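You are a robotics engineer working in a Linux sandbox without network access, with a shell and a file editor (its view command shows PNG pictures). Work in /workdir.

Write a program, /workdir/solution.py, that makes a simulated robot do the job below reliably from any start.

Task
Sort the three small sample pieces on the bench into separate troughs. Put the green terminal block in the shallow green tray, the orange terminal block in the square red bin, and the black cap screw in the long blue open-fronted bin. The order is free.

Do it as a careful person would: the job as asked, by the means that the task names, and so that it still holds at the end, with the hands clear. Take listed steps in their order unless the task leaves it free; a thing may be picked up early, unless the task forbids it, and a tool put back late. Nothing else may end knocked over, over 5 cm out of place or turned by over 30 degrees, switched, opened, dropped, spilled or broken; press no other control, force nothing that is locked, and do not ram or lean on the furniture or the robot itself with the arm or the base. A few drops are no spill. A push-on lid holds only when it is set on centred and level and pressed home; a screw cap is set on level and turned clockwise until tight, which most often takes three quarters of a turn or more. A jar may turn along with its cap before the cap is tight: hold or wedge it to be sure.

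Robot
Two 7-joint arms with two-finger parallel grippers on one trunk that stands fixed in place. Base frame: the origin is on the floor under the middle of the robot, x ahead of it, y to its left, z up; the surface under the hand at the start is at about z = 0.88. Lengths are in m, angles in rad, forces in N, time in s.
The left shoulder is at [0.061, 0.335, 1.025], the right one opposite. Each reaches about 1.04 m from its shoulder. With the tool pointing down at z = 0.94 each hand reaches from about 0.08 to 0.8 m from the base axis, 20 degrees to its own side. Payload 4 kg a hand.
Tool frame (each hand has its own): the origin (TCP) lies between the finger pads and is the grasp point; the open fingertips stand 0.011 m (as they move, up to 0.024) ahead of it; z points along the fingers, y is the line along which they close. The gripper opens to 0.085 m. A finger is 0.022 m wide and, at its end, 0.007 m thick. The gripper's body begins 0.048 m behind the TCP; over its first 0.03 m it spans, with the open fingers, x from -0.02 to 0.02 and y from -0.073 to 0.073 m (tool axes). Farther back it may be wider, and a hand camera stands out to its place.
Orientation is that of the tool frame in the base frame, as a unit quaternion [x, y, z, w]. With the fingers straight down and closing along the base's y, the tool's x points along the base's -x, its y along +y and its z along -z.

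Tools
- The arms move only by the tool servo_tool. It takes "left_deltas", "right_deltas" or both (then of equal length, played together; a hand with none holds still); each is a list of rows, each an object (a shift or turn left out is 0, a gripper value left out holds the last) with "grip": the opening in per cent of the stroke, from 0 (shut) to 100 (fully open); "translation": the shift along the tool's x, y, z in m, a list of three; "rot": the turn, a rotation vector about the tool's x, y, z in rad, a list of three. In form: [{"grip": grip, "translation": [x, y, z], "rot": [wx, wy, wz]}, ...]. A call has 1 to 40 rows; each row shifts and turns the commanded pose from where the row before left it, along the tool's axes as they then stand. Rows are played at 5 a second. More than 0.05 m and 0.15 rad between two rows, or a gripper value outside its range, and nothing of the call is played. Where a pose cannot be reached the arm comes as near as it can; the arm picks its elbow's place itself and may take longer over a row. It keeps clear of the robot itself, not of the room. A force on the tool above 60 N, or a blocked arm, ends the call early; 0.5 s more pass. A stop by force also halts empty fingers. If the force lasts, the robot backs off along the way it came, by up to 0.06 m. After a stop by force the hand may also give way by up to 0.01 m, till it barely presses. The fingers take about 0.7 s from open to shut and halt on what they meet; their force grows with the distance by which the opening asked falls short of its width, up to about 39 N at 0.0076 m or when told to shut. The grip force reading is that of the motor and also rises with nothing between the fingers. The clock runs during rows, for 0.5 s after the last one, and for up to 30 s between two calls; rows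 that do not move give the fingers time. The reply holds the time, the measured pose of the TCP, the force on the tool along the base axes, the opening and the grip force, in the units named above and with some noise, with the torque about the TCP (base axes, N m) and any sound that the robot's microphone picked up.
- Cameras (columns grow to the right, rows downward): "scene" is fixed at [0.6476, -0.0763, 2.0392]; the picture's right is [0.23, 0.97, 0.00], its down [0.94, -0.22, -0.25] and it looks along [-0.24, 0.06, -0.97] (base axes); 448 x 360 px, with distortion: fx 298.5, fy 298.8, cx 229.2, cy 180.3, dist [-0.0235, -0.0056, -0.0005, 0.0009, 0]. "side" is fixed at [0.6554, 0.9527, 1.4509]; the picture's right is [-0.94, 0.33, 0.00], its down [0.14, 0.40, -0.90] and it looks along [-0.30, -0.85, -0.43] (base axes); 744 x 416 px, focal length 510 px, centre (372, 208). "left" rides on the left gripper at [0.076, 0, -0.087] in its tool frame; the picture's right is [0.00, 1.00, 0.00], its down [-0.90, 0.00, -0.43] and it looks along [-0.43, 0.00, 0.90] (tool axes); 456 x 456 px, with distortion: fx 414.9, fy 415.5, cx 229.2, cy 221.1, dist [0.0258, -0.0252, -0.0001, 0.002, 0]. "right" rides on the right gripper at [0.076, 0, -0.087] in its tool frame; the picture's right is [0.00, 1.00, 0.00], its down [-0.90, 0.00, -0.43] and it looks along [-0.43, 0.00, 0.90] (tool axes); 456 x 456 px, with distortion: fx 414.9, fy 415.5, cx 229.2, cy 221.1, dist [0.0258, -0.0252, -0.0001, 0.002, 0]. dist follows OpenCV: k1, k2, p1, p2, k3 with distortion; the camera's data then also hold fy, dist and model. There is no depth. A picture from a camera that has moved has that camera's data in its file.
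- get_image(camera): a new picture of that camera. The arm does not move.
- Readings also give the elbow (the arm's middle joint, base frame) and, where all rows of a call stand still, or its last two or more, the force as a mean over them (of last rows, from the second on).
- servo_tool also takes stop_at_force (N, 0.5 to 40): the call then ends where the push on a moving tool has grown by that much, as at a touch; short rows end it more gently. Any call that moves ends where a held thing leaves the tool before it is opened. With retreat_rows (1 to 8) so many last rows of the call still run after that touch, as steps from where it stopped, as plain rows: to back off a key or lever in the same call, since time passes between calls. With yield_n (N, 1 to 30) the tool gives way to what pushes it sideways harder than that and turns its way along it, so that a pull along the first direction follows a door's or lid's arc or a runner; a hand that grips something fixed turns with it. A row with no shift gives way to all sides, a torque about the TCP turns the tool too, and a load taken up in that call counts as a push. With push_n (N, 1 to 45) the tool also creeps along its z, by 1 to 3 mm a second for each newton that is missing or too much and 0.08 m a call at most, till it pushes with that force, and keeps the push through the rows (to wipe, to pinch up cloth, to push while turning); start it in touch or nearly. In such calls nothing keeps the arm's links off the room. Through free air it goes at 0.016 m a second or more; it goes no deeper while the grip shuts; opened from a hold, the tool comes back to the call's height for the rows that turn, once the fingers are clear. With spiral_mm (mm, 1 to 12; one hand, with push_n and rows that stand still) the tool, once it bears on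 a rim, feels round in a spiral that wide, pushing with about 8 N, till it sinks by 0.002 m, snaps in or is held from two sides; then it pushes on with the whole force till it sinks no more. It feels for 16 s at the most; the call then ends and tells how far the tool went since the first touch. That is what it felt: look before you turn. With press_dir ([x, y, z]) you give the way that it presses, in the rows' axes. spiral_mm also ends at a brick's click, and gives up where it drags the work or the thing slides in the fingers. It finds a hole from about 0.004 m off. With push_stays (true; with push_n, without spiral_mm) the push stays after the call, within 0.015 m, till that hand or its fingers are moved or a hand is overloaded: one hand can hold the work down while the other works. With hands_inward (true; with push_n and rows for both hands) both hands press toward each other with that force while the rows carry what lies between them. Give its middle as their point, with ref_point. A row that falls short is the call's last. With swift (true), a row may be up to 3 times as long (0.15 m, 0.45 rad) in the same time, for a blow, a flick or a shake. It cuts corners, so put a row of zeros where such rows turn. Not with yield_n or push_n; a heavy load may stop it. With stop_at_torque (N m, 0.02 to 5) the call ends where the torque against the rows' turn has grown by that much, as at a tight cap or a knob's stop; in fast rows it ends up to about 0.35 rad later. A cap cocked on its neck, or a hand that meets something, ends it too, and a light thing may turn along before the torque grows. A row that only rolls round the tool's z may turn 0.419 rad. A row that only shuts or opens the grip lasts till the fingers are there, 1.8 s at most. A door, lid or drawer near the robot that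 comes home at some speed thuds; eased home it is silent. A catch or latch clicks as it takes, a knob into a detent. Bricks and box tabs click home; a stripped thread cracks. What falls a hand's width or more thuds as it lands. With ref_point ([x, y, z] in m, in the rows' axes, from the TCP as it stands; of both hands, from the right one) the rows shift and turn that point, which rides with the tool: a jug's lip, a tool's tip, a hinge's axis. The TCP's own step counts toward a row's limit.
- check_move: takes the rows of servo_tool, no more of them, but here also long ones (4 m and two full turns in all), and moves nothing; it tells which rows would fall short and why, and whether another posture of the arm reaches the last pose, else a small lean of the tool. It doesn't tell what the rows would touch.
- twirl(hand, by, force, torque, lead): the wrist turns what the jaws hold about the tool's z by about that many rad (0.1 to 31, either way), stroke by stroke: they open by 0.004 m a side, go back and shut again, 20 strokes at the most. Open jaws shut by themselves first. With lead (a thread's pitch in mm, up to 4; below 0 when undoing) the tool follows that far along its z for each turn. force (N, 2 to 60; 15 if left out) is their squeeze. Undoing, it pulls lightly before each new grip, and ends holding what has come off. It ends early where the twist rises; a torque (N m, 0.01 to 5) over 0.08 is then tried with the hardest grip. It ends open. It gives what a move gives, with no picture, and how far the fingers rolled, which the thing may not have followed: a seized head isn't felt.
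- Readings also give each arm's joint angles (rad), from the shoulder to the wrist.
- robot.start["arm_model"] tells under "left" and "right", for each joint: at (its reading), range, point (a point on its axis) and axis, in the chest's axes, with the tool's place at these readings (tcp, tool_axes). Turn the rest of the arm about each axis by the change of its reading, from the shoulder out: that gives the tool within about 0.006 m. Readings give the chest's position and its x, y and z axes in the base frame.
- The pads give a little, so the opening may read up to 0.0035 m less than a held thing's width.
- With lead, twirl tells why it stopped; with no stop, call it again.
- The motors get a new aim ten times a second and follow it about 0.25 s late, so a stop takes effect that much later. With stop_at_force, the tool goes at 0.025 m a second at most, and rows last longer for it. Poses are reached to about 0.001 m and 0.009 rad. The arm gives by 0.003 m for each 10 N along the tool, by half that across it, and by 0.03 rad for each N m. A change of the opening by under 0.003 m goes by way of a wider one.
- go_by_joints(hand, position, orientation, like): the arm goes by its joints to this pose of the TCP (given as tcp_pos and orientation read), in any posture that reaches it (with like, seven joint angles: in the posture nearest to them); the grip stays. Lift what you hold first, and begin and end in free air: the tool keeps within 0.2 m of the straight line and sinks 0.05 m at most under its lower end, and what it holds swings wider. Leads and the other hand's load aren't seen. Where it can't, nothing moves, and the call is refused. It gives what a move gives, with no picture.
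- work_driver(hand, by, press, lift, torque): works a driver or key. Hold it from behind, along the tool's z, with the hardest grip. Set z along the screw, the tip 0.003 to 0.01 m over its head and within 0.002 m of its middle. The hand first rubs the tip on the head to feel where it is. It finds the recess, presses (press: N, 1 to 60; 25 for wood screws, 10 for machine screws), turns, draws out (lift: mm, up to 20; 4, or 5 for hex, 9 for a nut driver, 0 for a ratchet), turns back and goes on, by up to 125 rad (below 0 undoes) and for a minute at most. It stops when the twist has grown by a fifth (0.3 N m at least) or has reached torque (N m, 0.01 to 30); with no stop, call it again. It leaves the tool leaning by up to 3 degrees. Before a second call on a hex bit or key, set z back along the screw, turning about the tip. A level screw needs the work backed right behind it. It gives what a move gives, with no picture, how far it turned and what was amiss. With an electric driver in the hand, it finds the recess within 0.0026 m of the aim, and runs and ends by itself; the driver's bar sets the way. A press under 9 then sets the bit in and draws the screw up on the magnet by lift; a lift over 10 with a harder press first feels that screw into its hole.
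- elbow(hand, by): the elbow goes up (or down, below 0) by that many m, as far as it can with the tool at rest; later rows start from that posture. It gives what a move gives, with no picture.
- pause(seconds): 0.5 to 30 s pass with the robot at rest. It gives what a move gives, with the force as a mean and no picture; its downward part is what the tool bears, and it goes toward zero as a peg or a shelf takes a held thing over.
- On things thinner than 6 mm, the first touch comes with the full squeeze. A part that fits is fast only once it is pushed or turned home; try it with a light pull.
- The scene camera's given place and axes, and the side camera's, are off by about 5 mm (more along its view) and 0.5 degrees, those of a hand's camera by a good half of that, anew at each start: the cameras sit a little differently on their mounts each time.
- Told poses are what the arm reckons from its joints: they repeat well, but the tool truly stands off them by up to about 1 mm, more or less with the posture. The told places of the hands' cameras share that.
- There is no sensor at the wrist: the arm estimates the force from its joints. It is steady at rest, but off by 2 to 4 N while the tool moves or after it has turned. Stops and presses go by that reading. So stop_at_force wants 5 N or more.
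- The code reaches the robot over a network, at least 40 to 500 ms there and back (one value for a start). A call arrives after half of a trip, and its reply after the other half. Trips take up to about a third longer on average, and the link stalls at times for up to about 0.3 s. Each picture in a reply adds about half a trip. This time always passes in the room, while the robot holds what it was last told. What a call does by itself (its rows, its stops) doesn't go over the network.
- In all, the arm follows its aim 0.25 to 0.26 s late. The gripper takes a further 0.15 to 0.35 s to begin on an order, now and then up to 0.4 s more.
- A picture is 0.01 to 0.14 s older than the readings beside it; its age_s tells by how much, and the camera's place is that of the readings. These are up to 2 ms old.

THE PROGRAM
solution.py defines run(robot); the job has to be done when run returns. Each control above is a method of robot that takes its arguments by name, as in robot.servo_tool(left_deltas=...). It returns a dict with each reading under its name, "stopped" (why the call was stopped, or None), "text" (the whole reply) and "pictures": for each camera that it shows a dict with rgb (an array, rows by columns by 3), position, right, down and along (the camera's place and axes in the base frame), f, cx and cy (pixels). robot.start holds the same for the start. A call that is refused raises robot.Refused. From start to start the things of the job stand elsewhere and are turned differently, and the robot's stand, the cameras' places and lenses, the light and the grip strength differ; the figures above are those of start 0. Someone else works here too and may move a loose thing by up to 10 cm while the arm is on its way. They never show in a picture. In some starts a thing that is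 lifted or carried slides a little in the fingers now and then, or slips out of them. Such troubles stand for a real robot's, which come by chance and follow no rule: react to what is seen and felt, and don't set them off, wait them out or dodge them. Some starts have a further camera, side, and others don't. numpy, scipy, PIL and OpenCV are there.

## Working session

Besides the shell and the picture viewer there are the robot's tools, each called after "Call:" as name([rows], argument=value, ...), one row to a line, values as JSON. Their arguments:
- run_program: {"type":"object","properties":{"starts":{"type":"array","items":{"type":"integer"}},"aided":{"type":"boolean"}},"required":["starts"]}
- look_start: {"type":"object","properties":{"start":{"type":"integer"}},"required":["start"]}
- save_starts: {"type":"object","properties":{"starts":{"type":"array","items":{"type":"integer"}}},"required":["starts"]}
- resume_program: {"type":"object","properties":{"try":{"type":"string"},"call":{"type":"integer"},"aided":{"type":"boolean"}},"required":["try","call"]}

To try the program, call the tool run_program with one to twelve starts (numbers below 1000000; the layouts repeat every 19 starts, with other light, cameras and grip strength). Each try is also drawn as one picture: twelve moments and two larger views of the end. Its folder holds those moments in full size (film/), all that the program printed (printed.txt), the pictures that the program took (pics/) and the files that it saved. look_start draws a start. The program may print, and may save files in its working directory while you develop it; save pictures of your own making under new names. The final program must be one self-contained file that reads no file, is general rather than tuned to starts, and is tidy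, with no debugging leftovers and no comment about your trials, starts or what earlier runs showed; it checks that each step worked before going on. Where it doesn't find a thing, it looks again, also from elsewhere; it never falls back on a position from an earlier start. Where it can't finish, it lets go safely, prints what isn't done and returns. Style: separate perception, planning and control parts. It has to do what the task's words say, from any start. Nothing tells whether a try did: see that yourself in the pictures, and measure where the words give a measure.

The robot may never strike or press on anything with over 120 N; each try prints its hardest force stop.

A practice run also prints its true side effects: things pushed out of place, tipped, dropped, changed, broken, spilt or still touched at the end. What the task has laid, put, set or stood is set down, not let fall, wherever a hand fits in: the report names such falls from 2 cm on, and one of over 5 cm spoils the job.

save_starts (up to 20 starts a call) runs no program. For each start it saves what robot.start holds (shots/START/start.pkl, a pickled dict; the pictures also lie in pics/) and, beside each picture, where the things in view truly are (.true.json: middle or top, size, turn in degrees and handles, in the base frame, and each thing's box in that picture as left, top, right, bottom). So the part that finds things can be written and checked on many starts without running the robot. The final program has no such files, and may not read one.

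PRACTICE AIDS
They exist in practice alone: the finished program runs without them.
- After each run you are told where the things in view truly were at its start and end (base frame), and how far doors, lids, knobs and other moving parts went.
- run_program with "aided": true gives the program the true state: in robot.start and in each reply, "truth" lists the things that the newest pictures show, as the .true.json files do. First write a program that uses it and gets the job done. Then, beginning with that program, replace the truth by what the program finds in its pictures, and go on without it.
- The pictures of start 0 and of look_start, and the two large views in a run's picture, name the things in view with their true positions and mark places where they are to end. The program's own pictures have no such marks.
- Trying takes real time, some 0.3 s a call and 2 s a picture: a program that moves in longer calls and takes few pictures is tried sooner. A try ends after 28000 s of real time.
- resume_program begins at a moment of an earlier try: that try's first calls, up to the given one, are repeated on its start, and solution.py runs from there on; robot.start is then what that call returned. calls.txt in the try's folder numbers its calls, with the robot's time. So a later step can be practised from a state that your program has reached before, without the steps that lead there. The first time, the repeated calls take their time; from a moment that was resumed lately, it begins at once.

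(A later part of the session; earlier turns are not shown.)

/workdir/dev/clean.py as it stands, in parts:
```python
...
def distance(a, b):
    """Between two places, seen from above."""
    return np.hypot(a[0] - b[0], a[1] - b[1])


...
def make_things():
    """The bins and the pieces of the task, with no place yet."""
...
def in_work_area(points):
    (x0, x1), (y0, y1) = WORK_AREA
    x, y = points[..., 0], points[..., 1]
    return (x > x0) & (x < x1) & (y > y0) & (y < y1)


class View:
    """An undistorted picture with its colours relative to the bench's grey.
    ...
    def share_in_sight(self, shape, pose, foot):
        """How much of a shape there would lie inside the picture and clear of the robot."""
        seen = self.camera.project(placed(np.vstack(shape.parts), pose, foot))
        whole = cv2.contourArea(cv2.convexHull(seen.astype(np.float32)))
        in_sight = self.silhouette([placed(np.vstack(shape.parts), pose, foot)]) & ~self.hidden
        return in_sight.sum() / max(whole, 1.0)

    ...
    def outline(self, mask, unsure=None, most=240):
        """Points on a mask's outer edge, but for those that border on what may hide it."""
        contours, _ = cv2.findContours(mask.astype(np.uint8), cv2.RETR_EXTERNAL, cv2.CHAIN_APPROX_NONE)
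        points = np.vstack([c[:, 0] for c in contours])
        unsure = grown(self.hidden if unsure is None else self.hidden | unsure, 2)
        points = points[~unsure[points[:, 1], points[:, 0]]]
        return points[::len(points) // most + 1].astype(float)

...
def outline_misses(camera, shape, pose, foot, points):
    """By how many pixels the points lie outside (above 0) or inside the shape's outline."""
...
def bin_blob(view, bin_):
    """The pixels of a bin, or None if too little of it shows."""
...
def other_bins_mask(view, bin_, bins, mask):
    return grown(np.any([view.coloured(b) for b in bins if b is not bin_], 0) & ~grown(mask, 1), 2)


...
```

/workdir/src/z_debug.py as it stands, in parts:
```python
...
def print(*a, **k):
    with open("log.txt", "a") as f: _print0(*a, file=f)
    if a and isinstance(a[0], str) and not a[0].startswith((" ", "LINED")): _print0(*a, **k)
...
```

Call:
run_program(starts=[300,301,302,303,304,305,306,307,308,309], aided=true)

```text
start 300: the program ran to its end; ended at 237 s after 149 calls; force stops 0; side effects: none; picture: runs/026_start300/film.png
truly, at the start (base frame, m): terminal block middle [0.571, 0.18, 0.893], turned 128.0 degrees; green pass tray middle [0.532, 0.012, 0.902], turned 169.0 degrees; terminal block middle [0.428, -0.145, 0.893], turned 38.0 degrees; red reject bin middle [0.57, -0.225, 0.92], turned -90.0 degrees; cap screw middle [0.374, 0.232, 0.886], turned 27.0 degrees; screw bin middle [0.558, 0.36, 0.942], turned 127.0 degrees
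truly, at the end (base frame, m): terminal block middle [0.532, 0.012, 0.897], turned 79.0 degrees; green pass tray middle [0.532, 0.012, 0.902], turned 169.0 degrees; terminal block middle [0.565, -0.225, 0.897], turned 0.0 degrees; red reject bin middle [0.57, -0.225, 0.92], turned -90.0 degrees; cap screw middle [0.526, 0.396, 0.89], turned 35.0 degrees; screw bin middle [0.544, 0.409, 0.942], turned 125.0 degrees
truly, parts that move: parts scale tare button slides from 0 (shut) to 2 (open) mm: -0 at the start, -0 to -0 on the way, -0 at the end; home button slides from 0 (shut) to 4 (open) mm: -0 at the start, -0 to -0 on the way, -0 at the end; zero button slides from 0 (shut) to 4 (open) mm: -0 at the start, -0 to -0 on the way, -0 at the end; shuttle button slides from 0 (shut) to 4 (open) mm: -0 at the start, -0 to -0 on the way, -0 at the end; index button slides from 0 (shut) to 4 (open) mm: -0 at the start, -0 to -0 on the way, -0 at the end; station button slides from 0 (shut) to 4 (open) mm: -0 at the start, -0 to -0 on the way, -0 at the end; test button slides from 0 (shut) to 4 (open) mm: -0 at the start, -0 to -0 on the way, -0 at the end; emergency stop slides from 0 (shut) to 9 (open) mm: 0 at the start, 0 to 0 on the way, 0 at the end
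watch stopped pick at 1.023
green terminal block: something was moved or met on the way down
green terminal block is in the green tray
orange terminal block is in the red bin
black cap screw is in the blue bin
cpu 18 s

start 301: the program ran to its end; ended at 213 s after 138 calls; force stops 0; side effects: none; picture: runs/026_start301/film.png
truly, at the start (base frame, m): terminal block middle [0.344, 0.101, 0.893], turned 143.0 degrees; green pass tray middle [0.678, 0.012, 0.902], turned 84.0 degrees; terminal block middle [0.524, -0.044, 0.893], turned 131.0 degrees; red reject bin middle [0.668, -0.313, 0.92], turned 116.0 degrees; cap screw middle [0.482, -0.111, 0.886], turned -174.0 degrees; screw bin middle [0.523, 0.336, 0.942], turned -21.0 degrees
truly, at the end (base frame, m): terminal block middle [0.657, 0.014, 0.897], turned 175.0 degrees; green pass tray middle [0.678, 0.012, 0.902], turned 84.0 degrees; terminal block middle [0.668, -0.313, 0.897], turned 116.0 degrees; red reject bin middle [0.668, -0.313, 0.92], turned 116.0 degrees; cap screw middle [0.514, 0.306, 0.89], turned -111.0 degrees; screw bin middle [0.523, 0.336, 0.942], turned -21.0 degrees
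truly, parts that move: top drawer slides from 0 (shut) to 420 (open) mm: 0 at the start, 0 to 0 on the way, 0 at the end; parts scale tare button slides from 0 (shut) to 2 (open) mm: -0 at the start, -0 to -0 on the way, -0 at the end; zero button slides from 0 (shut) to 4 (open) mm: -0 at the start, -0 to -0 on the way, -0 at the end; home button slides from 0 (shut) to 4 (open) mm: -0 at the start, -0 to -0 on the way, -0 at the end; shuttle button slides from 0 (shut) to 4 (open) mm: -0 at the start, -0 to -0 on the way, -0 at the end; middle drawer slides from 0 (shut) to 420 (open) mm: 0 at the start, 0 to 0 on the way, 0 at the end; test fixture clamp turns from 90 (shut) to 0 (open) degrees: 0 at the start, 0 to 0 on the way, 0 at the end; test fixture tilting table turns from 0 (shut) to 65 (open) degrees: 0 at the start, 0 to 0 on the way, 0 at the end
green terminal block is in the green tray
orange terminal block is in the red bin
black cap screw is in the blue bin
cpu 15 s

start 302: the program ran to its end; ended at 252 s after 150 calls; force stops 0; side effects: none; picture: runs/026_start302/film.png
truly, at the start (base frame, m): terminal block middle [0.399, -0.039, 0.893], turned -174.0 degrees; green pass tray middle [0.716, -0.085, 0.902], turned -8.0 degrees; terminal block middle [0.371, -0.247, 0.893], turned -79.0 degrees; red reject bin middle [0.677, -0.34, 0.92], turned -10.0 degrees; cap screw middle [0.501, 0.112, 0.886], turned 36.0 degrees; screw bin middle [0.676, 0.261, 0.942], turned 109.0 degrees
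truly, at the end (base frame, m): terminal block middle [0.69, -0.102, 0.897], turned 172.0 degrees; green pass tray middle [0.716, -0.085, 0.902], turned -8.0 degrees; terminal block middle [0.677, -0.34, 0.897], turned -100.0 degrees; red reject bin middle [0.677, -0.34, 0.92], turned -10.0 degrees; cap screw middle [0.648, 0.25, 0.89], turned -161.0 degrees; screw bin middle [0.676, 0.261, 0.942], turned 109.0 degrees
truly, parts that move: top drawer slides from 0 (shut) to 420 (open) mm: 0 at the start, 0 to 0 on the way, 0 at the end; middle drawer slides from 0 (shut) to 420 (open) mm: 0 at the start, 0 to 0 on the way, 0 at the end; parts scale tare button slides from 0 (shut) to 2 (open) mm: -0 at the start, -0 to -0 on the way, -0 at the end; zero button slides from 0 (shut) to 4 (open) mm: -0 at the start, -0 to -0 on the way, -0 at the end; test fixture clamp turns from 90 (shut) to 0 (open) degrees: 0 at the start, 0 to 0 on the way, 0 at the end; home button slides from 0 (shut) to 4 (open) mm: -0 at the start, -0 to -0 on the way, -0 at the end; shuttle button slides from 0 (shut) to 4 (open) mm: -0 at the start, -0 to -0 on the way, -0 at the end; index button slides from 0 (shut) to 4 (open) mm: -0 at the start, -0 to -0 on the way, -0 at the end
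green terminal block: the fingers shut to 0.000 m, which isn't its width
green terminal block is in the green tray
orange terminal block is in the red bin
black cap screw is in the blue bin
cpu 19 s

start 303: the program ran to its end; ended at 224 s after 134 calls; force stops 0; side effects: none; picture: runs/026_start303/film.png
truly, at the start (base frame, m): terminal block middle [0.401, 0.09, 0.893], turned -167.0 degrees; green pass tray middle [0.643, 0.095, 0.902], turned -174.0 degrees; terminal block middle [0.34, -0.151, 0.893], turned 173.0 degrees; red reject bin middle [0.539, -0.264, 0.92], turned -149.0 degrees; cap screw middle [0.399, 0.171, 0.886], turned 114.0 degrees; screw bin middle [0.492, 0.449, 0.942], turned -126.0 degrees
truly, at the end (base frame, m): terminal block middle [0.644, 0.095, 0.897], turned -173.0 degrees; green pass tray middle [0.643, 0.095, 0.902], turned -174.0 degrees; terminal block middle [0.548, -0.258, 0.897], turned -149.0 degrees; red reject bin middle [0.539, -0.264, 0.92], turned -149.0 degrees; cap screw middle [0.466, 0.465, 0.89], turned 146.0 degrees; screw bin middle [0.492, 0.449, 0.942], turned -126.0 degrees
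truly, parts that move: top drawer slides from 0 (shut) to 420 (open) mm: 0 at the start, 0 to 0 on the way, 0 at the end; zero button slides from 0 (shut) to 4 (open) mm: -0 at the start, -0 to -0 on the way, -0 at the end; parts scale tare button slides from 0 (shut) to 2 (open) mm: -0 at the start, -0 to -0 on the way, -0 at the end; home button slides from 0 (shut) to 4 (open) mm: -0 at the start, -0 to -0 on the way, -0 at the end; shuttle button slides from 0 (shut) to 4 (open) mm: -0 at the start, -0 to -0 on the way, -0 at the end; index button slides from 0 (shut) to 4 (open) mm: -0 at the start, -0 to -0 on the way, -0 at the end; emergency stop slides from 0 (shut) to 9 (open) mm: 0 at the start, 0 to 0 on the way, 0 at the end; station button slides from 0 (shut) to 4 (open) mm: -0 at the start, -0 to -0 on the way, -0 at the end
watch stopped pick at 0.964
orange terminal block: something was moved or met on the way down
green terminal block is in the green tray
orange terminal block is in the red bin
black cap screw is in the blue bin
cpu 17 s

start 304: the program ran to its end; ended at 236 s after 154 calls; force stops 0; side effects: none; picture: runs/026_start304/film.png
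truly, at the start (base frame, m): terminal block middle [0.395, 0.183, 0.893], turned 80.0 degrees; green pass tray middle [0.593, 0.007, 0.902], turned -92.0 degrees; terminal block middle [0.384, -0.168, 0.893], turned 2.0 degrees; red reject bin middle [0.416, -0.305, 0.92], turned -83.0 degrees; cap screw middle [0.341, 0.175, 0.886], turned 13.0 degrees; screw bin middle [0.461, 0.427, 0.942], turned -32.0 degrees
truly, at the end (base frame, m): terminal block middle [0.593, 0.008, 0.897], turned 88.0 degrees; green pass tray middle [0.593, 0.007, 0.902], turned -92.0 degrees; terminal block middle [0.416, -0.305, 0.897], turned 5.0 degrees; red reject bin middle [0.416, -0.305, 0.92], turned -83.0 degrees; cap screw middle [0.45, 0.407, 0.89], turned 58.0 degrees; screw bin middle [0.461, 0.427, 0.942], turned -32.0 degrees
truly, parts that move: top drawer slides from 0 (shut) to 420 (open) mm: 0 at the start, 0 to 0 on the way, 0 at the end; parts scale tare button slides from 0 (shut) to 2 (open) mm: -0 at the start, -0 to -0 on the way, -0 at the end; middle drawer slides from 0 (shut) to 420 (open) mm: 0 at the start, 0 to 0 on the way, 0 at the end
green terminal block: the fingers shut to 0.000 m, which isn't its width
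green terminal block is in the green tray
orange terminal block is in the red bin
black cap screw is in the blue bin
cpu 24 s

start 305: the program ran to its end; ended at 259 s after 148 calls; force stops 0; side effects: none; picture: runs/026_start305/film.png
truly, at the start (base frame, m): terminal block middle [0.454, 0.123, 0.893], turned 132.0 degrees; green pass tray middle [0.65, 0.03, 0.902], turned -90.0 degrees; terminal block middle [0.391, -0.055, 0.893], turned 110.0 degrees; red reject bin middle [0.462, -0.247, 0.92], turned -121.0 degrees; cap screw middle [0.498, 0.066, 0.886], turned 77.0 degrees; screw bin middle [0.665, 0.329, 0.942], turned -37.0 degrees
truly, at the end (base frame, m): terminal block middle [0.648, 0.027, 0.897], turned 90.0 degrees; green pass tray middle [0.65, 0.03, 0.902], turned -90.0 degrees; terminal block middle [0.461, -0.248, 0.897], turned 59.0 degrees; red reject bin middle [0.462, -0.247, 0.92], turned -121.0 degrees; cap screw middle [0.648, 0.314, 0.889], turned 57.0 degrees; screw bin middle [0.665, 0.329, 0.942], turned -36.0 degrees
truly, parts that move: top drawer slides from 0 (shut) to 420 (open) mm: 0 at the start, 0 to 0 on the way, 0 at the end; parts scale tare button slides from 0 (shut) to 2 (open) mm: -0 at the start, -0 to -0 on the way, -0 at the end; middle drawer slides from 0 (shut) to 420 (open) mm: 0 at the start, 0 to 0 on the way, 0 at the end; test fixture clamp turns from 90 (shut) to 0 (open) degrees: 0 at the start, 0 to 0 on the way, 0 at the end; test fixture tilting table turns from 0 (shut) to 65 (open) degrees: 0 at the start, 0 to 0 on the way, 0 at the end
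watch stopped pick at 1.022
green terminal block: something was moved or met on the way down
green terminal block is in the green tray
orange terminal block is in the red bin
black cap screw is in the blue bin
cpu 18 s

start 306: the program ran to its end; ended at 246 s after 158 calls; force stops 0; side effects: none; picture: runs/026_start306/film.png
truly, at the start (base frame, m): terminal block middle [0.439, 0.027, 0.893], turned 92.0 degrees; green pass tray middle [0.612, 0.038, 0.902], turned -87.0 degrees; terminal block middle [0.422, -0.183, 0.893], turned -9.0 degrees; red reject bin middle [0.585, -0.321, 0.92], turned 177.0 degrees; cap screw middle [0.397, -0.112, 0.886], turned 37.0 degrees; screw bin middle [0.568, 0.456, 0.942], turned 168.0 degrees
truly, at the end (base frame, m): terminal block middle [0.611, 0.032, 0.897], turned 3.0 degrees; green pass tray middle [0.612, 0.038, 0.902], turned -87.0 degrees; terminal block middle [0.586, -0.319, 0.897], turned -4.0 degrees; red reject bin middle [0.585, -0.321, 0.92], turned 177.0 degrees; cap screw middle [0.578, 0.349, 0.89], turned -5.0 degrees; screw bin middle [0.568, 0.456, 0.942], turned 168.0 degrees
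truly, parts that move: top drawer slides from 0 (shut) to 420 (open) mm: 0 at the start, 0 to 0 on the way, 0 at the end; middle drawer slides from 0 (shut) to 420 (open) mm: 0 at the start, 0 to 0 on the way, 0 at the end; zero button slides from 0 (shut) to 4 (open) mm: -0 at the start, -0 to -0 on the way, -0 at the end; home button slides from 0 (shut) to 4 (open) mm: -0 at the start, -0 to -0 on the way, -0 at the end; shuttle button slides from 0 (shut) to 4 (open) mm: -0 at the start, -0 to -0 on the way, -0 at the end; index button slides from 0 (shut) to 4 (open) mm: -0 at the start, -0 to -0 on the way, -0 at the end; test fixture clamp turns from 90 (shut) to 0 (open) degrees: 0 at the start, 0 to 0 on the way, 0 at the end; test fixture tilting table turns from 0 (shut) to 65 (open) degrees: 0 at the start, 0 to 0 on the way, 0 at the end
green terminal block: it left the fingers
black cap screw: it left the fingers
green terminal block is in the green tray
orange terminal block is in the red bin
black cap screw is in the blue bin
cpu 37 s

start 307: the program ran to its end; ended at 226 s after 150 calls; force stops 0; side effects: none; picture: runs/026_start307/film.png
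truly, at the start (base frame, m): terminal block middle [0.37, 0.106, 0.893], turned 169.0 degrees; green pass tray middle [0.65, 0.011, 0.902], turned 2.0 degrees; terminal block middle [0.581, -0.137, 0.893], turned 46.0 degrees; red reject bin middle [0.623, -0.317, 0.92], turned -93.0 degrees; cap screw middle [0.382, -0.031, 0.886], turned 3.0 degrees; screw bin middle [0.495, 0.357, 0.942], turned 155.0 degrees
truly, at the end (base frame, m): terminal block middle [0.65, 0.01, 0.897], turned -178.0 degrees; green pass tray middle [0.65, 0.011, 0.902], turned 2.0 degrees; terminal block middle [0.623, -0.318, 0.897], turned 87.0 degrees; red reject bin middle [0.623, -0.317, 0.92], turned -93.0 degrees; cap screw middle [0.507, 0.38, 0.89], turned 67.0 degrees; screw bin middle [0.495, 0.357, 0.942], turned 155.0 degrees
truly, parts that move: top drawer slides from 0 (shut) to 420 (open) mm: 0 at the start, 0 to 0 on the way, 0 at the end; parts scale tare button slides from 0 (shut) to 2 (open) mm: -0 at the start, -0 to -0 on the way, -0 at the end; zero button slides from 0 (shut) to 4 (open) mm: -0 at the start, -0 to -0 on the way, -0 at the end; home button slides from 0 (shut) to 4 (open) mm: -0 at the start, -0 to -0 on the way, -0 at the end; shuttle button slides from 0 (shut) to 4 (open) mm: -0 at the start, -0 to -0 on the way, -0 at the end; index button slides from 0 (shut) to 4 (open) mm: -0 at the start, -0 to -0 on the way, -0 at the end; emergency stop slides from 0 (shut) to 9 (open) mm: 0 at the start, 0 to 0 on the way, 0 at the end; station button slides from 0 (shut) to 4 (open) mm: -0 at the start, -0 to -0 on the way, -0 at the end
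black cap screw: it left the fingers
black cap screw: it left the fingers
green terminal block is in the green tray
orange terminal block is in the red bin
black cap screw is in the blue bin
cpu 19 s

start 308: the program ran to its end; ended at 207 s after 143 calls; force stops 0; side effects: none; picture: runs/026_start308/film.png
truly, at the start (base frame, m): terminal block middle [0.415, -0.012, 0.893], turned -177.0 degrees; green pass tray middle [0.597, -0.053, 0.902], turned -3.0 degrees; terminal block middle [0.367, -0.144, 0.893], turned 69.0 degrees; red reject bin middle [0.598, -0.316, 0.92], turned 70.0 degrees; cap screw middle [0.37, 0.217, 0.886], turned 88.0 degrees; screw bin middle [0.67, 0.259, 0.942], turned 3.0 degrees
truly, at the end (base frame, m): terminal block middle [0.599, -0.054, 0.897], turned 177.0 degrees; green pass tray middle [0.597, -0.053, 0.902], turned -3.0 degrees; terminal block middle [0.598, -0.316, 0.897], turned 70.0 degrees; red reject bin middle [0.598, -0.316, 0.92], turned 70.0 degrees; cap screw middle [0.672, 0.237, 0.889], turned 94.0 degrees; screw bin middle [0.67, 0.259, 0.942], turned 3.0 degrees
truly, parts that move: top drawer slides from 0 (shut) to 420 (open) mm: 0 at the start, 0 to 0 on the way, 0 at the end; middle drawer slides from 0 (shut) to 420 (open) mm: 0 at the start, 0 to 0 on the way, 0 at the end; parts scale tare button slides from 0 (shut) to 2 (open) mm: -0 at the start, -0 to -0 on the way, -0 at the end; index button slides from 0 (shut) to 4 (open) mm: -0 at the start, -0 to -0 on the way, -0 at the end; shuttle button slides from 0 (shut) to 4 (open) mm: -0 at the start, -0 to -0 on the way, -0 at the end; station button slides from 0 (shut) to 4 (open) mm: -0 at the start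, -0 to -0 on the way, -0 at the end; home button slides from 0 (shut) to 4 (open) mm: -0 at the start, -0 to -0 on the way, -0 at the end; test button slides from 0 (shut) to 4 (open) mm: -0 at the start, -0 to -0 on the way, -0 at the end
watch stopped release at 1.014
green terminal block: the fingers shut to 0.000 m, which isn't its width
green terminal block is in the green tray
orange terminal block is in the red bin
black cap screw is in the blue bin
cpu 16 s

start 309: the program ran to its end; ended at 191 s after 117 calls; force stops 0; side effects: none; picture: runs/026_start309/film.png
truly, at the start (base frame, m): terminal block middle [0.488, 0.029, 0.893], turned 123.0 degrees; green pass tray middle [0.659, 0.069, 0.902], turned 87.0 degrees; terminal block middle [0.409, -0.251, 0.893], turned -172.0 degrees; red reject bin middle [0.645, -0.263, 0.92], turned 1.0 degrees; cap screw middle [0.346, -0.052, 0.886], turned 105.0 degrees; screw bin middle [0.459, 0.351, 0.942], turned -66.0 degrees
truly, at the end (base frame, m): terminal block middle [0.659, 0.068, 0.897], turned 177.0 degrees; green pass tray middle [0.659, 0.069, 0.902], turned 87.0 degrees; terminal block middle [0.645, -0.264, 0.897], turned -179.0 degrees; red reject bin middle [0.645, -0.263, 0.92], turned 1.0 degrees; cap screw middle [0.43, 0.338, 0.889], turned -156.0 degrees; screw bin middle [0.459, 0.351, 0.942], turned -66.0 degrees
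truly, parts that move: top drawer slides from 0 (shut) to 420 (open) mm: 0 at the start, 0 to 0 on the way, 0 at the end; parts scale tare button slides from 0 (shut) to 2 (open) mm: -0 at the start, -0 to -0 on the way, -0 at the end; degreaser spray bottle trigger turns from 0 (shut) to 20 (open) degrees: -0 at the start, -0 to -0 on the way, -0 at the end; zero button slides from 0 (shut) to 4 (open) mm: -0 at the start, -0 to -0 on the way, -0 at the end; home button slides from 0 (shut) to 4 (open) mm: -0 at the start, -0 to -0 on the way, -0 at the end; shuttle button slides from 0 (shut) to 4 (open) mm: -0 at the start, -0 to -0 on the way, -0 at the end; index button slides from 0 (shut) to 4 (open) mm: -0 at the start, -0 to -0 on the way, -0 at the end; emergency stop slides from 0 (shut) to 9 (open) mm: 0 at the start, 0 to 0 on the way, 0 at the end
green terminal block is in the green tray
orange terminal block is in the red bin
black cap screw is in the blue bin
cpu 13 s
```

```bash
cd /workdir && for s in 300 303 305 308; do echo "== $s"; grep -B7 -A6 "watch stopped" runs/026_start$s/log.txt | cut -c1-190; done; for s in 302 304; do echo "== $s"; grep -B8 -A6 "shut to" runs/026_start$s/log.txt | cut -c1-190; done
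```

```text
== 300
LINED UP green terminal block left open 45 askew 0 off 0 lean 0.00 clear 23.7 cost 0.04
   v10 #20 left grB[-2.7 -1.3 -0.9] blB[-2.5 2.4 -0.3] gr[-0.7 -0.1 -0.8]
   v11 #21 scene grB[-2.7 -1.3 -0.9] reB[-1.1 0.5 0.0] blB[-2.5 2.4 -0.3] or[-1.9 0.2 -0.3]
 watch z=1.058 pick True
   v12 #23 left grB[-2.9 -2.3 -0.7] gr[-0.4 -0.7 -0.6]
   v13 #24 scene grB[-2.9 -2.3 -0.7] reB[-1.1 0.5 0.0] blB[-4.9 -4.0 0.9] or[-1.9 0.2 -0.3]
 watch z=1.023 pick False
watch stopped pick at 1.023
 descend #24 left to [0.571 0.18  0.906] lean 0.00: height 116.3 mm; lateral [ 0.1 -0. ] [0.4, -0.3, -0.2] [ 0.1  0.6 -0.3  1.2  0.2  1.4  0.5]
green terminal block: something was moved or met on the way down
   v14 #28 scene grB[-2.9 -2.3 -0.7] reB[-1.1 0.5 0.0] blB[-4.8 -3.7 0.8] gr[-0.4 -0.7 -0.6] or[-1.9 0.2 -0.3] bl[5.2 1.6 0.2]
   v15 #31 right grB[-0.3 3.2 0.7] reB[-1.1 1.2 -0.2] or[-2.3 0.9 -0.3]
   v16 #33 right reB[1.4 2.5 1.9] or[-0.9 2.5 -0.1]
   v17 #35 right grB[2.8 5.4 0.5] reB[-0.0 1.7 -0.1] or[2.3 0.6 -0.2]
== 303
LINED UP orange terminal block right open 45 askew 0 off 0 lean 0.00 clear 38.7 cost 0.04
   v10 #20 right or[-1.5 -1.0 -0.2]
   v11 #21 scene grB[1.4 -2.2 0.2] reB[0.2 1.0 -1.0] blB[1.8 3.7 0.3] gr[1.4 -0.8 -9.1] bl[-1.0 0.0 -0.1]
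 watch z=1.011 pick True
   v12 #23 right or[-1.2 -0.9 -0.2]
   v13 #24 scene grB[1.4 -2.2 0.2] reB[0.2 1.0 -1.0] blB[1.8 3.7 0.3] gr[1.4 -0.8 -9.1] bl[-1.0 0.0 -0.1]
 watch z=0.964 pick False
watch stopped pick at 0.964
 descend #24 right to [ 0.338 -0.152  0.906] lean 0.00: height 57.8 mm; lateral [-0.  -0.1] [-0.4, 0.0, 0.2] [ 0.6  0.2  0.   2.  -0.   1.  -0.7]
orange terminal block: something was moved or met on the way down
   v14 #28 scene grB[1.4 -2.2 0.2] reB[0.2 1.0 -1.0] blB[1.8 3.7 0.3] gr[1.4 -0.8 -9.1] or[-1.2 -0.9 -0.2] bl[-1.0 0.0 -0.1]
   v15 #31 left grB[2.9 1.7 0.6] gr[0.1 0.8 0.2] bl[-1.0 0.5 -0.0]
   v16 #33 left grB[1.6 1.2 0.1] gr[-1.3 -0.5 2.8] bl[-1.8 0.3 0.1]
   v17 #35 left gr[-0.7 -1.0 0.2] bl[-1.3 -0.2 -0.1]
== 305
     #48 t=94.2 straighten right [ 0.63  0.83 -0.73  0.72  0.52  1.72  1.78] -> [ 0.85  0.74 -0.01  0.74  0.01  1.66  2.01] [0.4509, 0.1208, 1.0553] None
   v22 #50 right grB[20.6 1.1 0.4] gr[-1.2 -1.0 0.4] bl[-1.7 0.0 0.5]
   v23 #51 scene grB[20.6 1.1 0.4] reB[-1.0 0.0 0.3] blB[-2.4 0.8 1.0] bl[-1.7 0.0 0.5]
 watch z=1.057 pick True
   v24 #53 right grB[25.0 1.1 0.5] gr[-0.9 -0.8 0.2] bl[-2.0 0.9 0.9]
   v25 #54 scene grB[25.0 1.1 0.5] reB[-1.0 0.0 0.3] blB[-2.4 0.8 1.0] bl[-2.0 0.9 0.9]
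 watch z=1.022 pick False
watch stopped pick at 1.022
 descend #54 right to [0.453 0.122 0.906] lean 0.00: height 116.0 mm; lateral [0.4 0.2] [-0.4, -0.4, 0.8] [ 0.9  0.7  0.1  0.8 -0.   1.6  1.6]
green terminal block: something was moved or met on the way down
   v26 #59 scene grB[25.0 1.1 0.5] reB[-1.0 0.0 0.3] blB[-2.4 0.8 1.0] gr[-0.9 -0.8 0.2] bl[-2.0 0.9 0.9]
   v27 #62 left grB[0.7 -2.1 0.1] gr[-4.4 -3.3 0.5] bl[-2.5 -2.9 0.5]
   v28 #64 left grB[7.1 -0.2 1.4] gr[2.7 -1.7 -5.0] bl[2.3 -2.5 -0.2]
   v29 #66 left grB[0.9 0.2 -0.0] gr[1.0 2.7 0.6] bl[1.1 1.9 -0.3]
== 308
 watch z=0.966 pick True
 descend #25 right to [ 0.367 -0.145  0.906] lean 0.00: height 0.8 mm; lateral [-0.3 -0.2] [-2.3, -0.3, 2.1] [ 0.8  0.3  0.3  2.  -0.1  0.8 -2.3]
 grip #26 0.000 -> 0.0268
   v14 #29 right reB[0.1 -1.2 0.1]
   v15 #32 right reB[-7.3 -21.2 -0.2]
   v16 #33 scene grB[-2.5 3.9 1.4] reB[-7.3 -21.2 -0.2] blB[-0.9 -4.0 -0.4] gr[-0.6 -4.7 -14.0] bl[-3.1 -2.9 -1.0]
 watch z=1.014 release False
watch stopped release at 1.014
 descend #33 right to [ 0.598 -0.317  0.911] lean 0.00: height 103.6 mm; lateral [-0.4  0.2] [2.0, 2.5, 0.1] [ 0.2  0.6  0.4  1.2 -0.2  1.4 -1.8]
   v17 #35 right reB[0.2 -1.1 0.1]
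   v18 #38 right reB[-5.3 -16.3 -0.0]
   v19 #39 scene grB[-2.5 3.9 1.4] reB[-5.3 -16.3 -0.0] blB[-0.9 -4.0 -0.4] gr[-0.6 -4.7 -14.0] bl[-3.1 -2.9 -1.0]
 watch z=1.014 release True
   v20 #41 right 
== 302
   v19 #43 scene grB[1.2 -2.4 -0.3] reB[1.9 11.0 0.4] blB[2.3 -2.5 -1.0] bl[-0.7 -2.2 0.1]
LINED UP green terminal block right open 45 askew -0 off 0 lean 0.00 clear inf cost 0.23
   v20 #45 right gr[-0.3 -1.0 0.0]
   v21 #46 scene grB[1.2 -2.4 -0.3] reB[1.9 11.0 0.4] blB[2.3 -2.5 -1.0] bl[-0.7 -2.2 0.1]
 watch z=0.946 pick True
 descend #48 right to [ 0.399 -0.04   0.906] lean 0.00: height -0.6 mm; lateral [-0.9 -0.1] [0.1, 0.4, -0.3] [ 0.5  0.5 -0.4  1.7  0.2  1.  -0.8]
 grip #49 0.000 -> 0.0000
 grip #50 0.045 -> 0.0452
green terminal block: the fingers shut to 0.000 m, which isn't its width
   v22 #54 scene grB[1.2 -2.4 -0.3] reB[1.9 11.0 0.4] blB[2.3 -2.5 -1.0] gr[-20.6 2.5 -8.5] bl[-0.7 -2.2 0.1]
   v23 #57 left grB[-0.2 -2.2 -0.7] blB[2.0 -1.1 -0.6] bl[-0.0 -1.4 -0.3]
   v24 #59 left blB[1.1 1.9 -0.7] bl[0.8 -1.8 -0.1]
   v25 #61 left bl[1.6 -0.9 -0.8]
     #63 t=114.1 straighten left [ 0.86  0.48  0.71  1.17 -0.3   1.6  -0.54] -> [ 0.46  0.44  0.    1.14 -0.    1.56 -0.78] [0.5004, 0.11, 1.0942] None
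   v26 #65 left grB[1.2 0.2 0.1] blB[1.0 1.0 -0.5] bl[0.9 -0.6 -0.2]
== 304
   v31 #66 scene grB[5.7 0.3 -1.2] reB[-0.3 0.5 0.7] blB[-0.8 3.5 0.7]
 watch z=0.975 pick True
   v32 #68 left 
   v33 #69 scene grB[5.7 0.3 -1.2] reB[-0.3 0.5 0.7] blB[-0.8 3.5 0.7]
 watch z=0.940 pick True
 descend #71 left to [0.395 0.183 0.905] lean 0.00: height 0.6 mm; lateral [-0.1 -0. ] [-0.6, 1.0, 0.4] [ 0.6  0.3  0.2  2.  -0.1  0.8 -0.1]
 grip #72 0.000 -> 0.0000
 grip #73 0.055 -> 0.0548
green terminal block: the fingers shut to 0.000 m, which isn't its width
   v34 #77 scene grB[5.7 0.3 -1.2] reB[-0.3 0.5 0.7] blB[-0.8 3.5 0.7] gr[5.0 -7.0 -7.4] bl[1.2 0.0 0.2]
     #78 t=135.4 straighten left [ 0.21 -0.22  0.71  1.59  0.14  1.72 -0.46] -> [-0.64 -0.14  0.08  1.57  0.01  1.7  -0.25] [0.2498, 0.5001, 1.175] None
   v35 #81 left gr[0.6 0.2 0.2] bl[-0.1 -1.2 -0.7]
   v36 #82 scene grB[5.7 0.3 -1.2] reB[-0.3 0.5 0.7] blB[-0.8 3.5 0.7] bl[-0.1 -1.2 -0.7]
     #83 t=143.9 straighten left [ 0.08  0.26 -0.76  1.52  0.18  1.43 -0.43] -> [ 0.63  0.19 -0.04  1.53  0.01  1.42 -0.24] [0.3663, 0.0904, 1.0797] None
   v37 #85 left gr[-0.0 0.1 -0.3] bl[0.2 -1.7 -0.0]
```

```bash
cd /workdir && cat > dev/t_watch.py <<'E'
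import sys,pickle,glob; sys.path.insert(0,'dev')
from clean import *
NM={'green pass tray':'green tray','red reject bin':'red bin','screw bin':'blue bin'}
import collections
stats=collections.defaultdict(list)
for f in sorted(glob.glob(f'runs/{sys.argv[1]}_start*/views.pkl')):
    for i,r in enumerate(pickle.load(open(f,'rb'))):
        if 'watch' not in r: continue
        side,piece,load=r['watch']; tcp=np.array(r['readings'][side+'_tcp_pos'])
        for t in r['truth'] or []:
            if t['name'] in NM:
                n=NM[t['name']]
                if distance(t['centre'],tcp)>0.28: continue
                a=r['after'].get(n)
                e=None if a is None else distance(a,t['centre'])
                stats[('scene' if r['name']=='scene' else 'hand','pick' if piece else 'rel',n)].append(e)
                if e is not None and e>(0.02 if r['name']=='scene' else 0.005): print(f,i,r['name'],n,round(e,4),tcp)
        if piece and r['name']!='scene':
            a=r['after'].get(piece)
            e=None if a is None else min(distance(a,t['centre']) for t in r['truth'])
            stats[('hand','piece',piece, 'low' if tcp[2]<0.96 else 'high')].append(e)
for k,v in sorted(stats.items()):
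    e=np.array([x for x in v if x is not None])*1000
    print(k,len(v),len(e),np.percentile(e,[50,90,100]).round(1) if len(e) else '')
E
python3 dev/t_watch.py 026
```

```text
runs/026_start300/views.pkl 57 left green tray 0.0051 [0.5711 0.179  0.9763]
runs/026_start303/views.pkl 54 right red bin 0.0106 [ 0.5374 -0.2644  1.0143]
runs/026_start305/views.pkl 22 right green tray 0.0207 [0.4526 0.1222 1.0573]
runs/026_start305/views.pkl 23 scene green tray 0.0207 [0.4526 0.1222 1.0573]
runs/026_start305/views.pkl 24 right green tray 0.025 [0.4534 0.1225 1.0224]
runs/026_start305/views.pkl 25 scene green tray 0.025 [0.4534 0.1225 1.0224]
runs/026_start305/views.pkl 33 left green tray 0.0081 [0.4966 0.061  0.9792]
runs/026_start308/views.pkl 15 right red bin 0.0224 [ 0.5977 -0.317   1.0143]
runs/026_start308/views.pkl 16 scene red bin 0.0224 [ 0.5977 -0.317   1.0143]
runs/026_start308/views.pkl 18 right red bin 0.0171 [ 0.5978 -0.3162  1.0136]
('hand', 'pick', 'blue bin') 22 5 [3.4 4.  4.2]
('hand', 'pick', 'green tray') 64 19 [ 3.7 10.6 25. ]
('hand', 'pick', 'red bin') 19 6 [2.8 3.2 3.4]
('hand', 'piece', 'black cap screw', 'high') 20 19 [1.  1.8 2.1]
('hand', 'piece', 'black cap screw', 'low') 11 10 [1.1 1.9 2.1]
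('hand', 'piece', 'green terminal block', 'high') 27 26 [0.9 1.5 2.1]
('hand', 'piece', 'green terminal block', 'low') 14 12 [1.  1.9 2.2]
('hand', 'piece', 'orange terminal block', 'high') 19 19 [1.1 1.9 2.3]
('hand', 'piece', 'orange terminal block', 'low') 2 2 [0.5 0.5 0.5]
('hand', 'rel', 'blue bin') 35 16 [2.2 3.1 3.5]
('hand', 'rel', 'green tray') 33 10 [2.1 2.8 3.6]
('hand', 'rel', 'red bin') 27 8 [ 2.  18.7 22.4]
('scene', 'pick', 'blue bin') 22 22 [4.2 8.2 8.2]
('scene', 'pick', 'green tray') 64 64 [ 3.9  7.4 25. ]
('scene', 'pick', 'red bin') 19 18 [2.4 4.2 4.6]
('scene', 'rel', 'blue bin') 35 35 [2.4 3.1 3.5]
('scene', 'rel', 'green tray') 33 33 [2.4 4.5 4.6]
('scene', 'rel', 'red bin') 27 27 [ 1.2 13.5 22.4]
```

```bash
cd /workdir && python3 dev/rv.py 26.305:20 26.305:22 26.305:24 26.308:15 26.308:18 26.303:54 && python3 - <<'E'
import sys,pickle; sys.path.insert(0,'dev')
from clean import *
for s,idx in ((305,range(18,27)),(303,range(9,15))):
    V=pickle.load(open(f'runs/026_start{s}/views.pkl','rb'))
    for i in idx:
        r=V[i]; print(s,i,r['name'],{k[:9]:v.round(3).tolist() for k,v in r['after'].items()},[t['centre'][:2] for t in r['truth'] if t['name']=='terminal block'])
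E
```

```text
305 18 scene {'black cap': [0.498, 0.065, 1.357], 'blue bin': [0.663, 0.33, 0.942], 'green ter': [0.451, 0.121, -0.273], 'green tra': [0.653, 0.032, 1.567], 'red bin': [0.461, -0.248, 1.027]} [[0.454, 0.123], [0.461, -0.248]]
305 19 right {'red bin': [0.461, -0.247, 1.035], 'green tra': [0.651, 0.031, 1.564], 'orange te': [0.463, -0.242, 1.042]} [[0.454, 0.123], [0.461, -0.248]]
305 20 right {'green ter': [0.453, 0.122, 2.387], 'green tra': [0.652, 0.031, 1.585], 'black cap': [0.496, 0.066, 1.366]} [[0.454, 0.123], [0.461, -0.248]]
305 21 scene {'red bin': [0.461, -0.247, 1.035], 'green tra': [0.652, 0.031, 1.585], 'blue bin': [0.663, 0.33, 0.942], 'black cap': [0.496, 0.066, 1.366]} [[0.454, 0.123], [0.461, -0.248]]
305 22 right {'green ter': [0.453, 0.122, 2.31], 'green tra': [0.671, 0.031, 1.577], 'black cap': [0.496, 0.066, 1.353]} [[0.454, 0.123], [0.461, -0.248]]
305 23 scene {'red bin': [0.461, -0.247, 1.035], 'green tra': [0.671, 0.031, 1.577], 'blue bin': [0.663, 0.33, 0.942], 'black cap': [0.496, 0.066, 1.353]} [[0.454, 0.123], [0.461, -0.248]]
305 24 right {'green ter': [0.453, 0.122, 2.308], 'green tra': [0.675, 0.031, 1.58], 'black cap': [0.496, 0.067, 1.36]} [[0.454, 0.123], [0.461, -0.248]]
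305 25 scene {'red bin': [0.461, -0.247, 1.035], 'green tra': [0.675, 0.031, 1.58], 'blue bin': [0.663, 0.33, 0.942], 'black cap': [0.496, 0.067, 1.36]} [[0.454, 0.123], [0.461, -0.248]]
305 26 scene {'black cap': [0.496, 0.067, 1.36], 'blue bin': [0.663, 0.33, 0.942], 'green ter': [0.453, 0.122, 2.308], 'green tra': [0.675, 0.031, 1.58], 'red bin': [0.461, -0.247, 1.035]} [[0.454, 0.123], [0.461, -0.248]]
303 9 scene {'black cap': [0.398, 0.171, 1.988], 'blue bin': [0.494, 0.453, 2.519], 'green ter': [0.402, 0.089, 0.067], 'green tra': [0.644, 0.093, 0.108], 'red bin': [0.539, -0.263, 0.523]} [[0.401, 0.09], [0.34, -0.151]]
303 10 right {'orange te': [0.338, -0.152, -0.126]} [[0.401, 0.09], [0.34, -0.151]]
303 11 scene {'black cap': [0.398, 0.171, 1.988], 'blue bin': [0.494, 0.453, 2.519], 'green ter': [0.402, 0.089, 0.067], 'green tra': [0.644, 0.093, 0.108], 'red bin': [0.539, -0.263, 0.523]} [[0.401, 0.09], [0.34, -0.151]]
303 12 right {'orange te': [0.38, -0.214, 0.067]} [[0.401, 0.09], [0.381, -0.213]]
303 13 scene {'black cap': [0.398, 0.171, 1.988], 'blue bin': [0.494, 0.453, 2.519], 'green ter': [0.402, 0.089, 0.067], 'green tra': [0.644, 0.093, 0.108], 'red bin': [0.539, -0.263, 0.523]} [[0.401, 0.09], [0.381, -0.213]]
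303 14 scene {'orange te': [0.38, -0.214, 0.067], 'black cap': [0.398, 0.171, 1.988], 'blue bin': [0.494, 0.453, 2.519], 'green ter': [0.402, 0.089, 0.067], 'green tra': [0.644, 0.093, 0.108], 'red bin': [0.539, -0.263, 0.523]} [[0.401, 0.09], [0.381, -0.213]]
```

View /workdir/view/a.png

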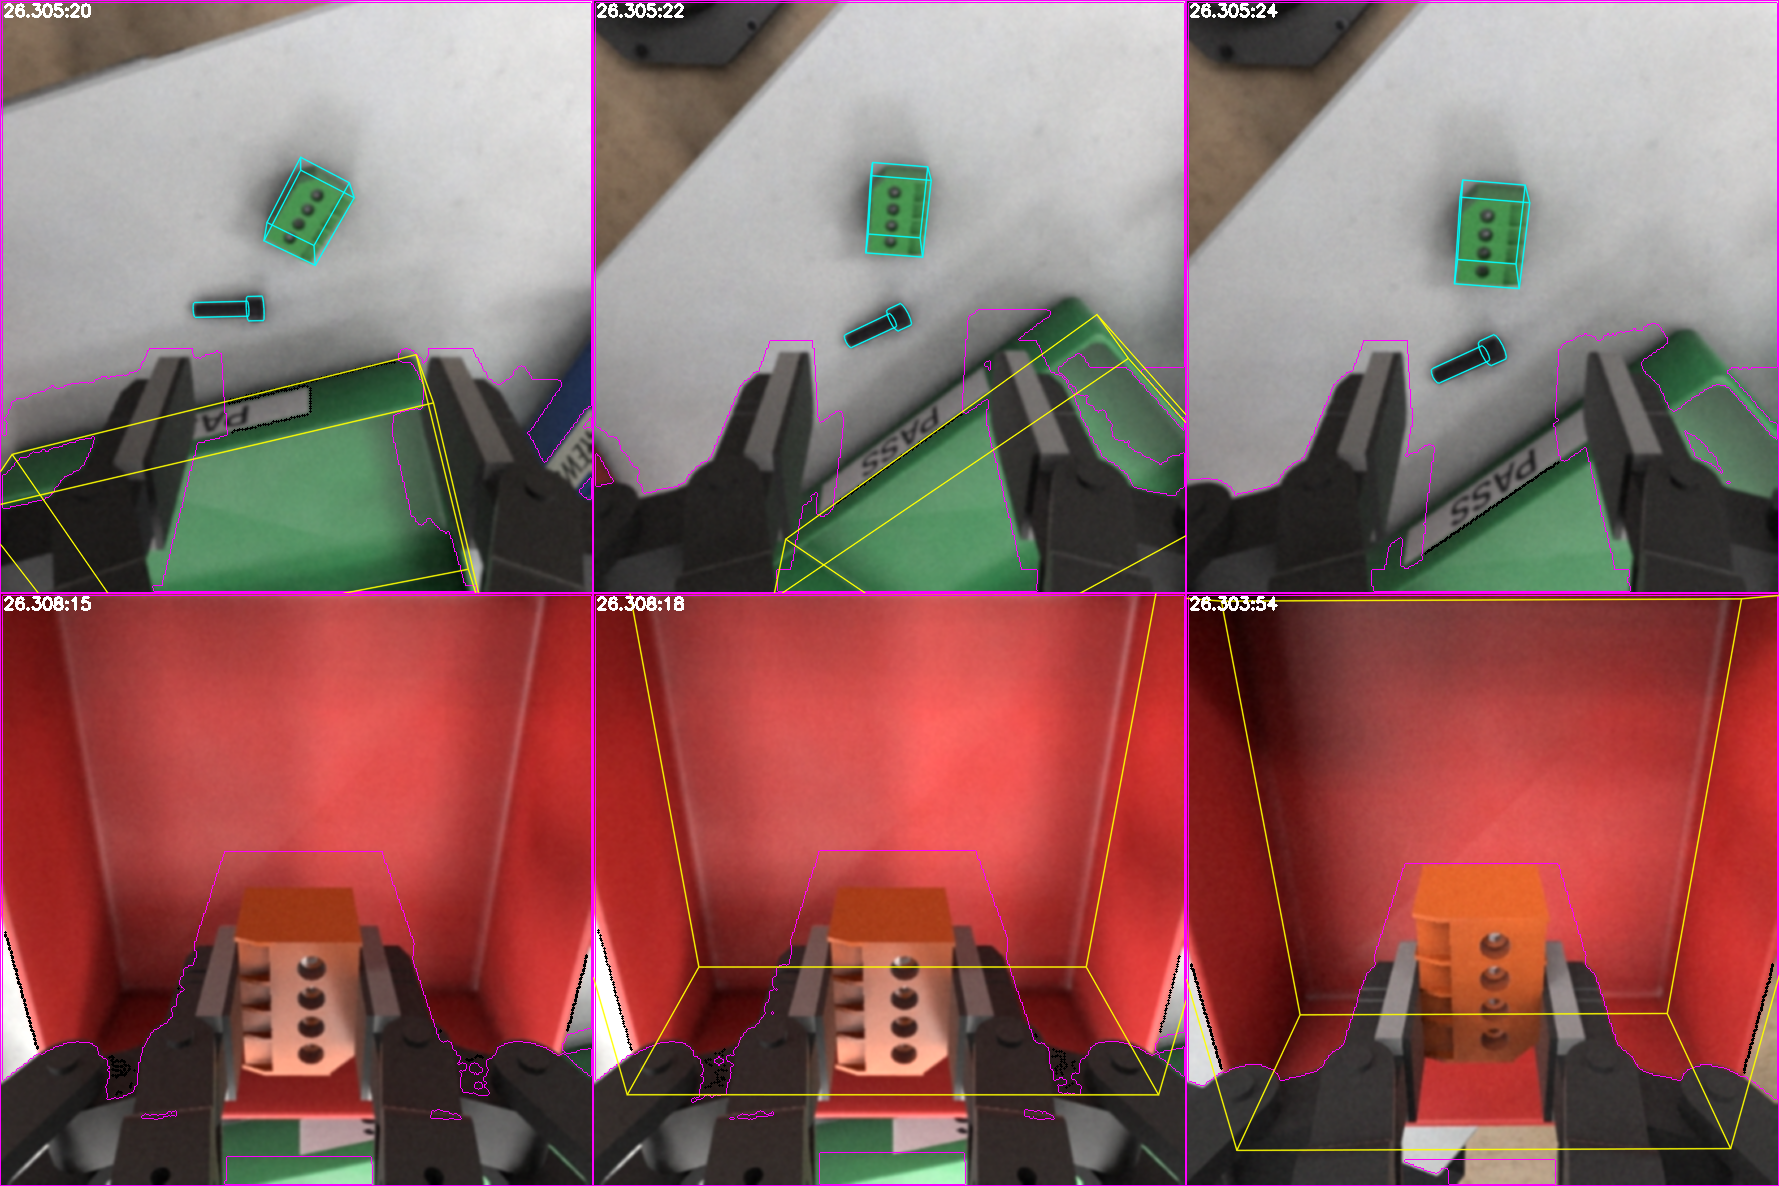

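```bash
cd /workdir && cat > dev/t_binerr.py <<'E'
import sys,pickle,glob; sys.path.insert(0,'dev')
from clean import *
from multiprocessing import Pool
NM={'green pass tray':0,'red reject bin':1,'screw bin':2}
def one(f):
    out=[]
    for i,r in enumerate(pickle.load(open(f,'rb'))):
        if r['name']=='scene' or 'after' not in r or not r['truth']: continue
        v=None
        bins,_=make_things()
        for b in bins: b.pose=r['before'].get(b.name)
        for t in r['truth']:
            if t['name'] not in NM: continue
            b=bins[NM[t['name']]]; a=r['after'].get(b.name)
            if a is None: continue
            v=v or View(r['name'],r['picture'],r['readings'],*r['args'])
            m=bin_blob(v,b)
            if m is None: continue
            pts=v.outline(m,other_bins_mask(v,b,bins,m)|~in_work_area(v.ground),most=100000)
            L=len(pts)/v.per_metre
            mis=np.abs(outline_misses(v.camera,b.shape,a,b.foot,pts)) if len(pts) else np.zeros(1)
            out.append((f.split('/')[1],i,b.name,distance(a,t['centre']),0 if b.pose is None else distance(b.pose,t['centre']),L,v.share_in_sight(b.shape,a,b.foot),'watch' in r, r['name'] in ('left','right') and r['args'][0].any()))
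    return out
if __name__=='__main__':
    fs=sorted(sum([glob.glob(f'runs/{k}_start*/views.pkl') for k in sys.argv[1:]],[]))
    R=sum(Pool(8).map(one,fs),[]); pickle.dump(R,open('dev/binerr.pkl','wb'))
    e=np.array([r[3] for r in R])*1000; L=np.array([r[5] for r in R]); S=np.array([r[6] for r in R]); w=np.array([r[7] for r in R])
    for lo,hi in zip([0,.05,.1,.15,.2,.3,.4],[.05,.1,.15,.2,.3,.4,9]):
        k=(L>=lo)&(L<hi)
        if k.any(): print('L',lo,hi,k.sum(),(k&w).sum(),np.percentile(e[k],[50,90,99,100]).round(1))
    for r in R:
        if r[3]>0.009 and r[3]>r[4]+0.003: print(r[:3],np.round(r[3:7],3),r[7:])
E
nproc; python3 dev/t_binerr.py 012 015 017 026
```

```text
2
L 0 0.05 31 10 [ 3.7  8.1 11.3 11.6]
L 0.05 0.1 83 18 [ 3.8  9.2 21.4 25. ]
L 0.1 0.15 138 13 [ 4.   8.1 17.3 22.4]
L 0.15 0.2 142 8 [ 3.2  6.  14.4 17.1]
L 0.2 0.3 207 5 [ 2.7  6.2 10.1 11.6]
L 0.3 0.4 163 5 [ 2.3  6.  10.2 14.5]
L 0.4 9 342 6 [ 1.7  4.5  8.2 13.8]
('012_start200', 4, 'blue bin') [0.01  0.001 0.082 0.121] (False, np.False_)
('012_start201', 13, 'green tray') [0.01  0.002 0.206 0.205] (False, np.False_)
('012_start201', 16, 'green tray') [0.01  0.006 0.124 0.014] (False, np.True_)
('012_start201', 23, 'red bin') [0.014 0.002 0.39  0.806] (False, np.True_)
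('012_start202', 1, 'blue bin') [0.012 0.008 0.133 0.07 ] (False, np.False_)
('012_start204', 1, 'green tray') [0.012 0.007 0.232 0.271] (False, np.False_)
('012_start210', 21, 'green tray') [0.016 0.001 0.115 0.048] (False, np.True_)
('015_start214', 2, 'green tray') [0.01  0.001 0.275 0.291] (False, np.False_)
('015_start214', 4, 'red bin') [0.012 0.006 0.161 0.352] (False, np.False_)
('015_start217', 30, 'blue bin') [0.012 0.004 0.026 0.321] (False, np.True_)
('017_start228', 1, 'green tray') [0.01  0.006 0.382 0.435] (False, np.False_)
('017_start229', 15, 'green tray') [0.016 0.006 0.172 0.033] (False, np.False_)
('017_start229', 22, 'green tray') [0.016 0.002 0.102 0.049] (False, np.True_)
('017_start232', 12, 'green tray') [0.018 0.002 0.119 0.254] (False, np.True_)
('026_start302', 17, 'red bin') [0.011 0.001 0.303 0.818] (False, np.True_)
('026_start303', 54, 'red bin') [0.011 0.001 0.101 0.624] (True, np.True_)
('026_start305', 22, 'green tray') [0.021 0.002 0.069 0.309] (True, np.True_)
('026_start305', 24, 'green tray') [0.025 0.021 0.063 0.158] (True, np.True_)
('026_start307', 26, 'green tray') [0.009 0.001 0.276 0.245] (False, np.False_)
('026_start308', 15, 'red bin') [0.022 0.001 0.139 0.436] (True, np.True_)
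('026_start308', 18, 'red bin') [0.017 0.001 0.171 0.456] (True, np.True_)
```

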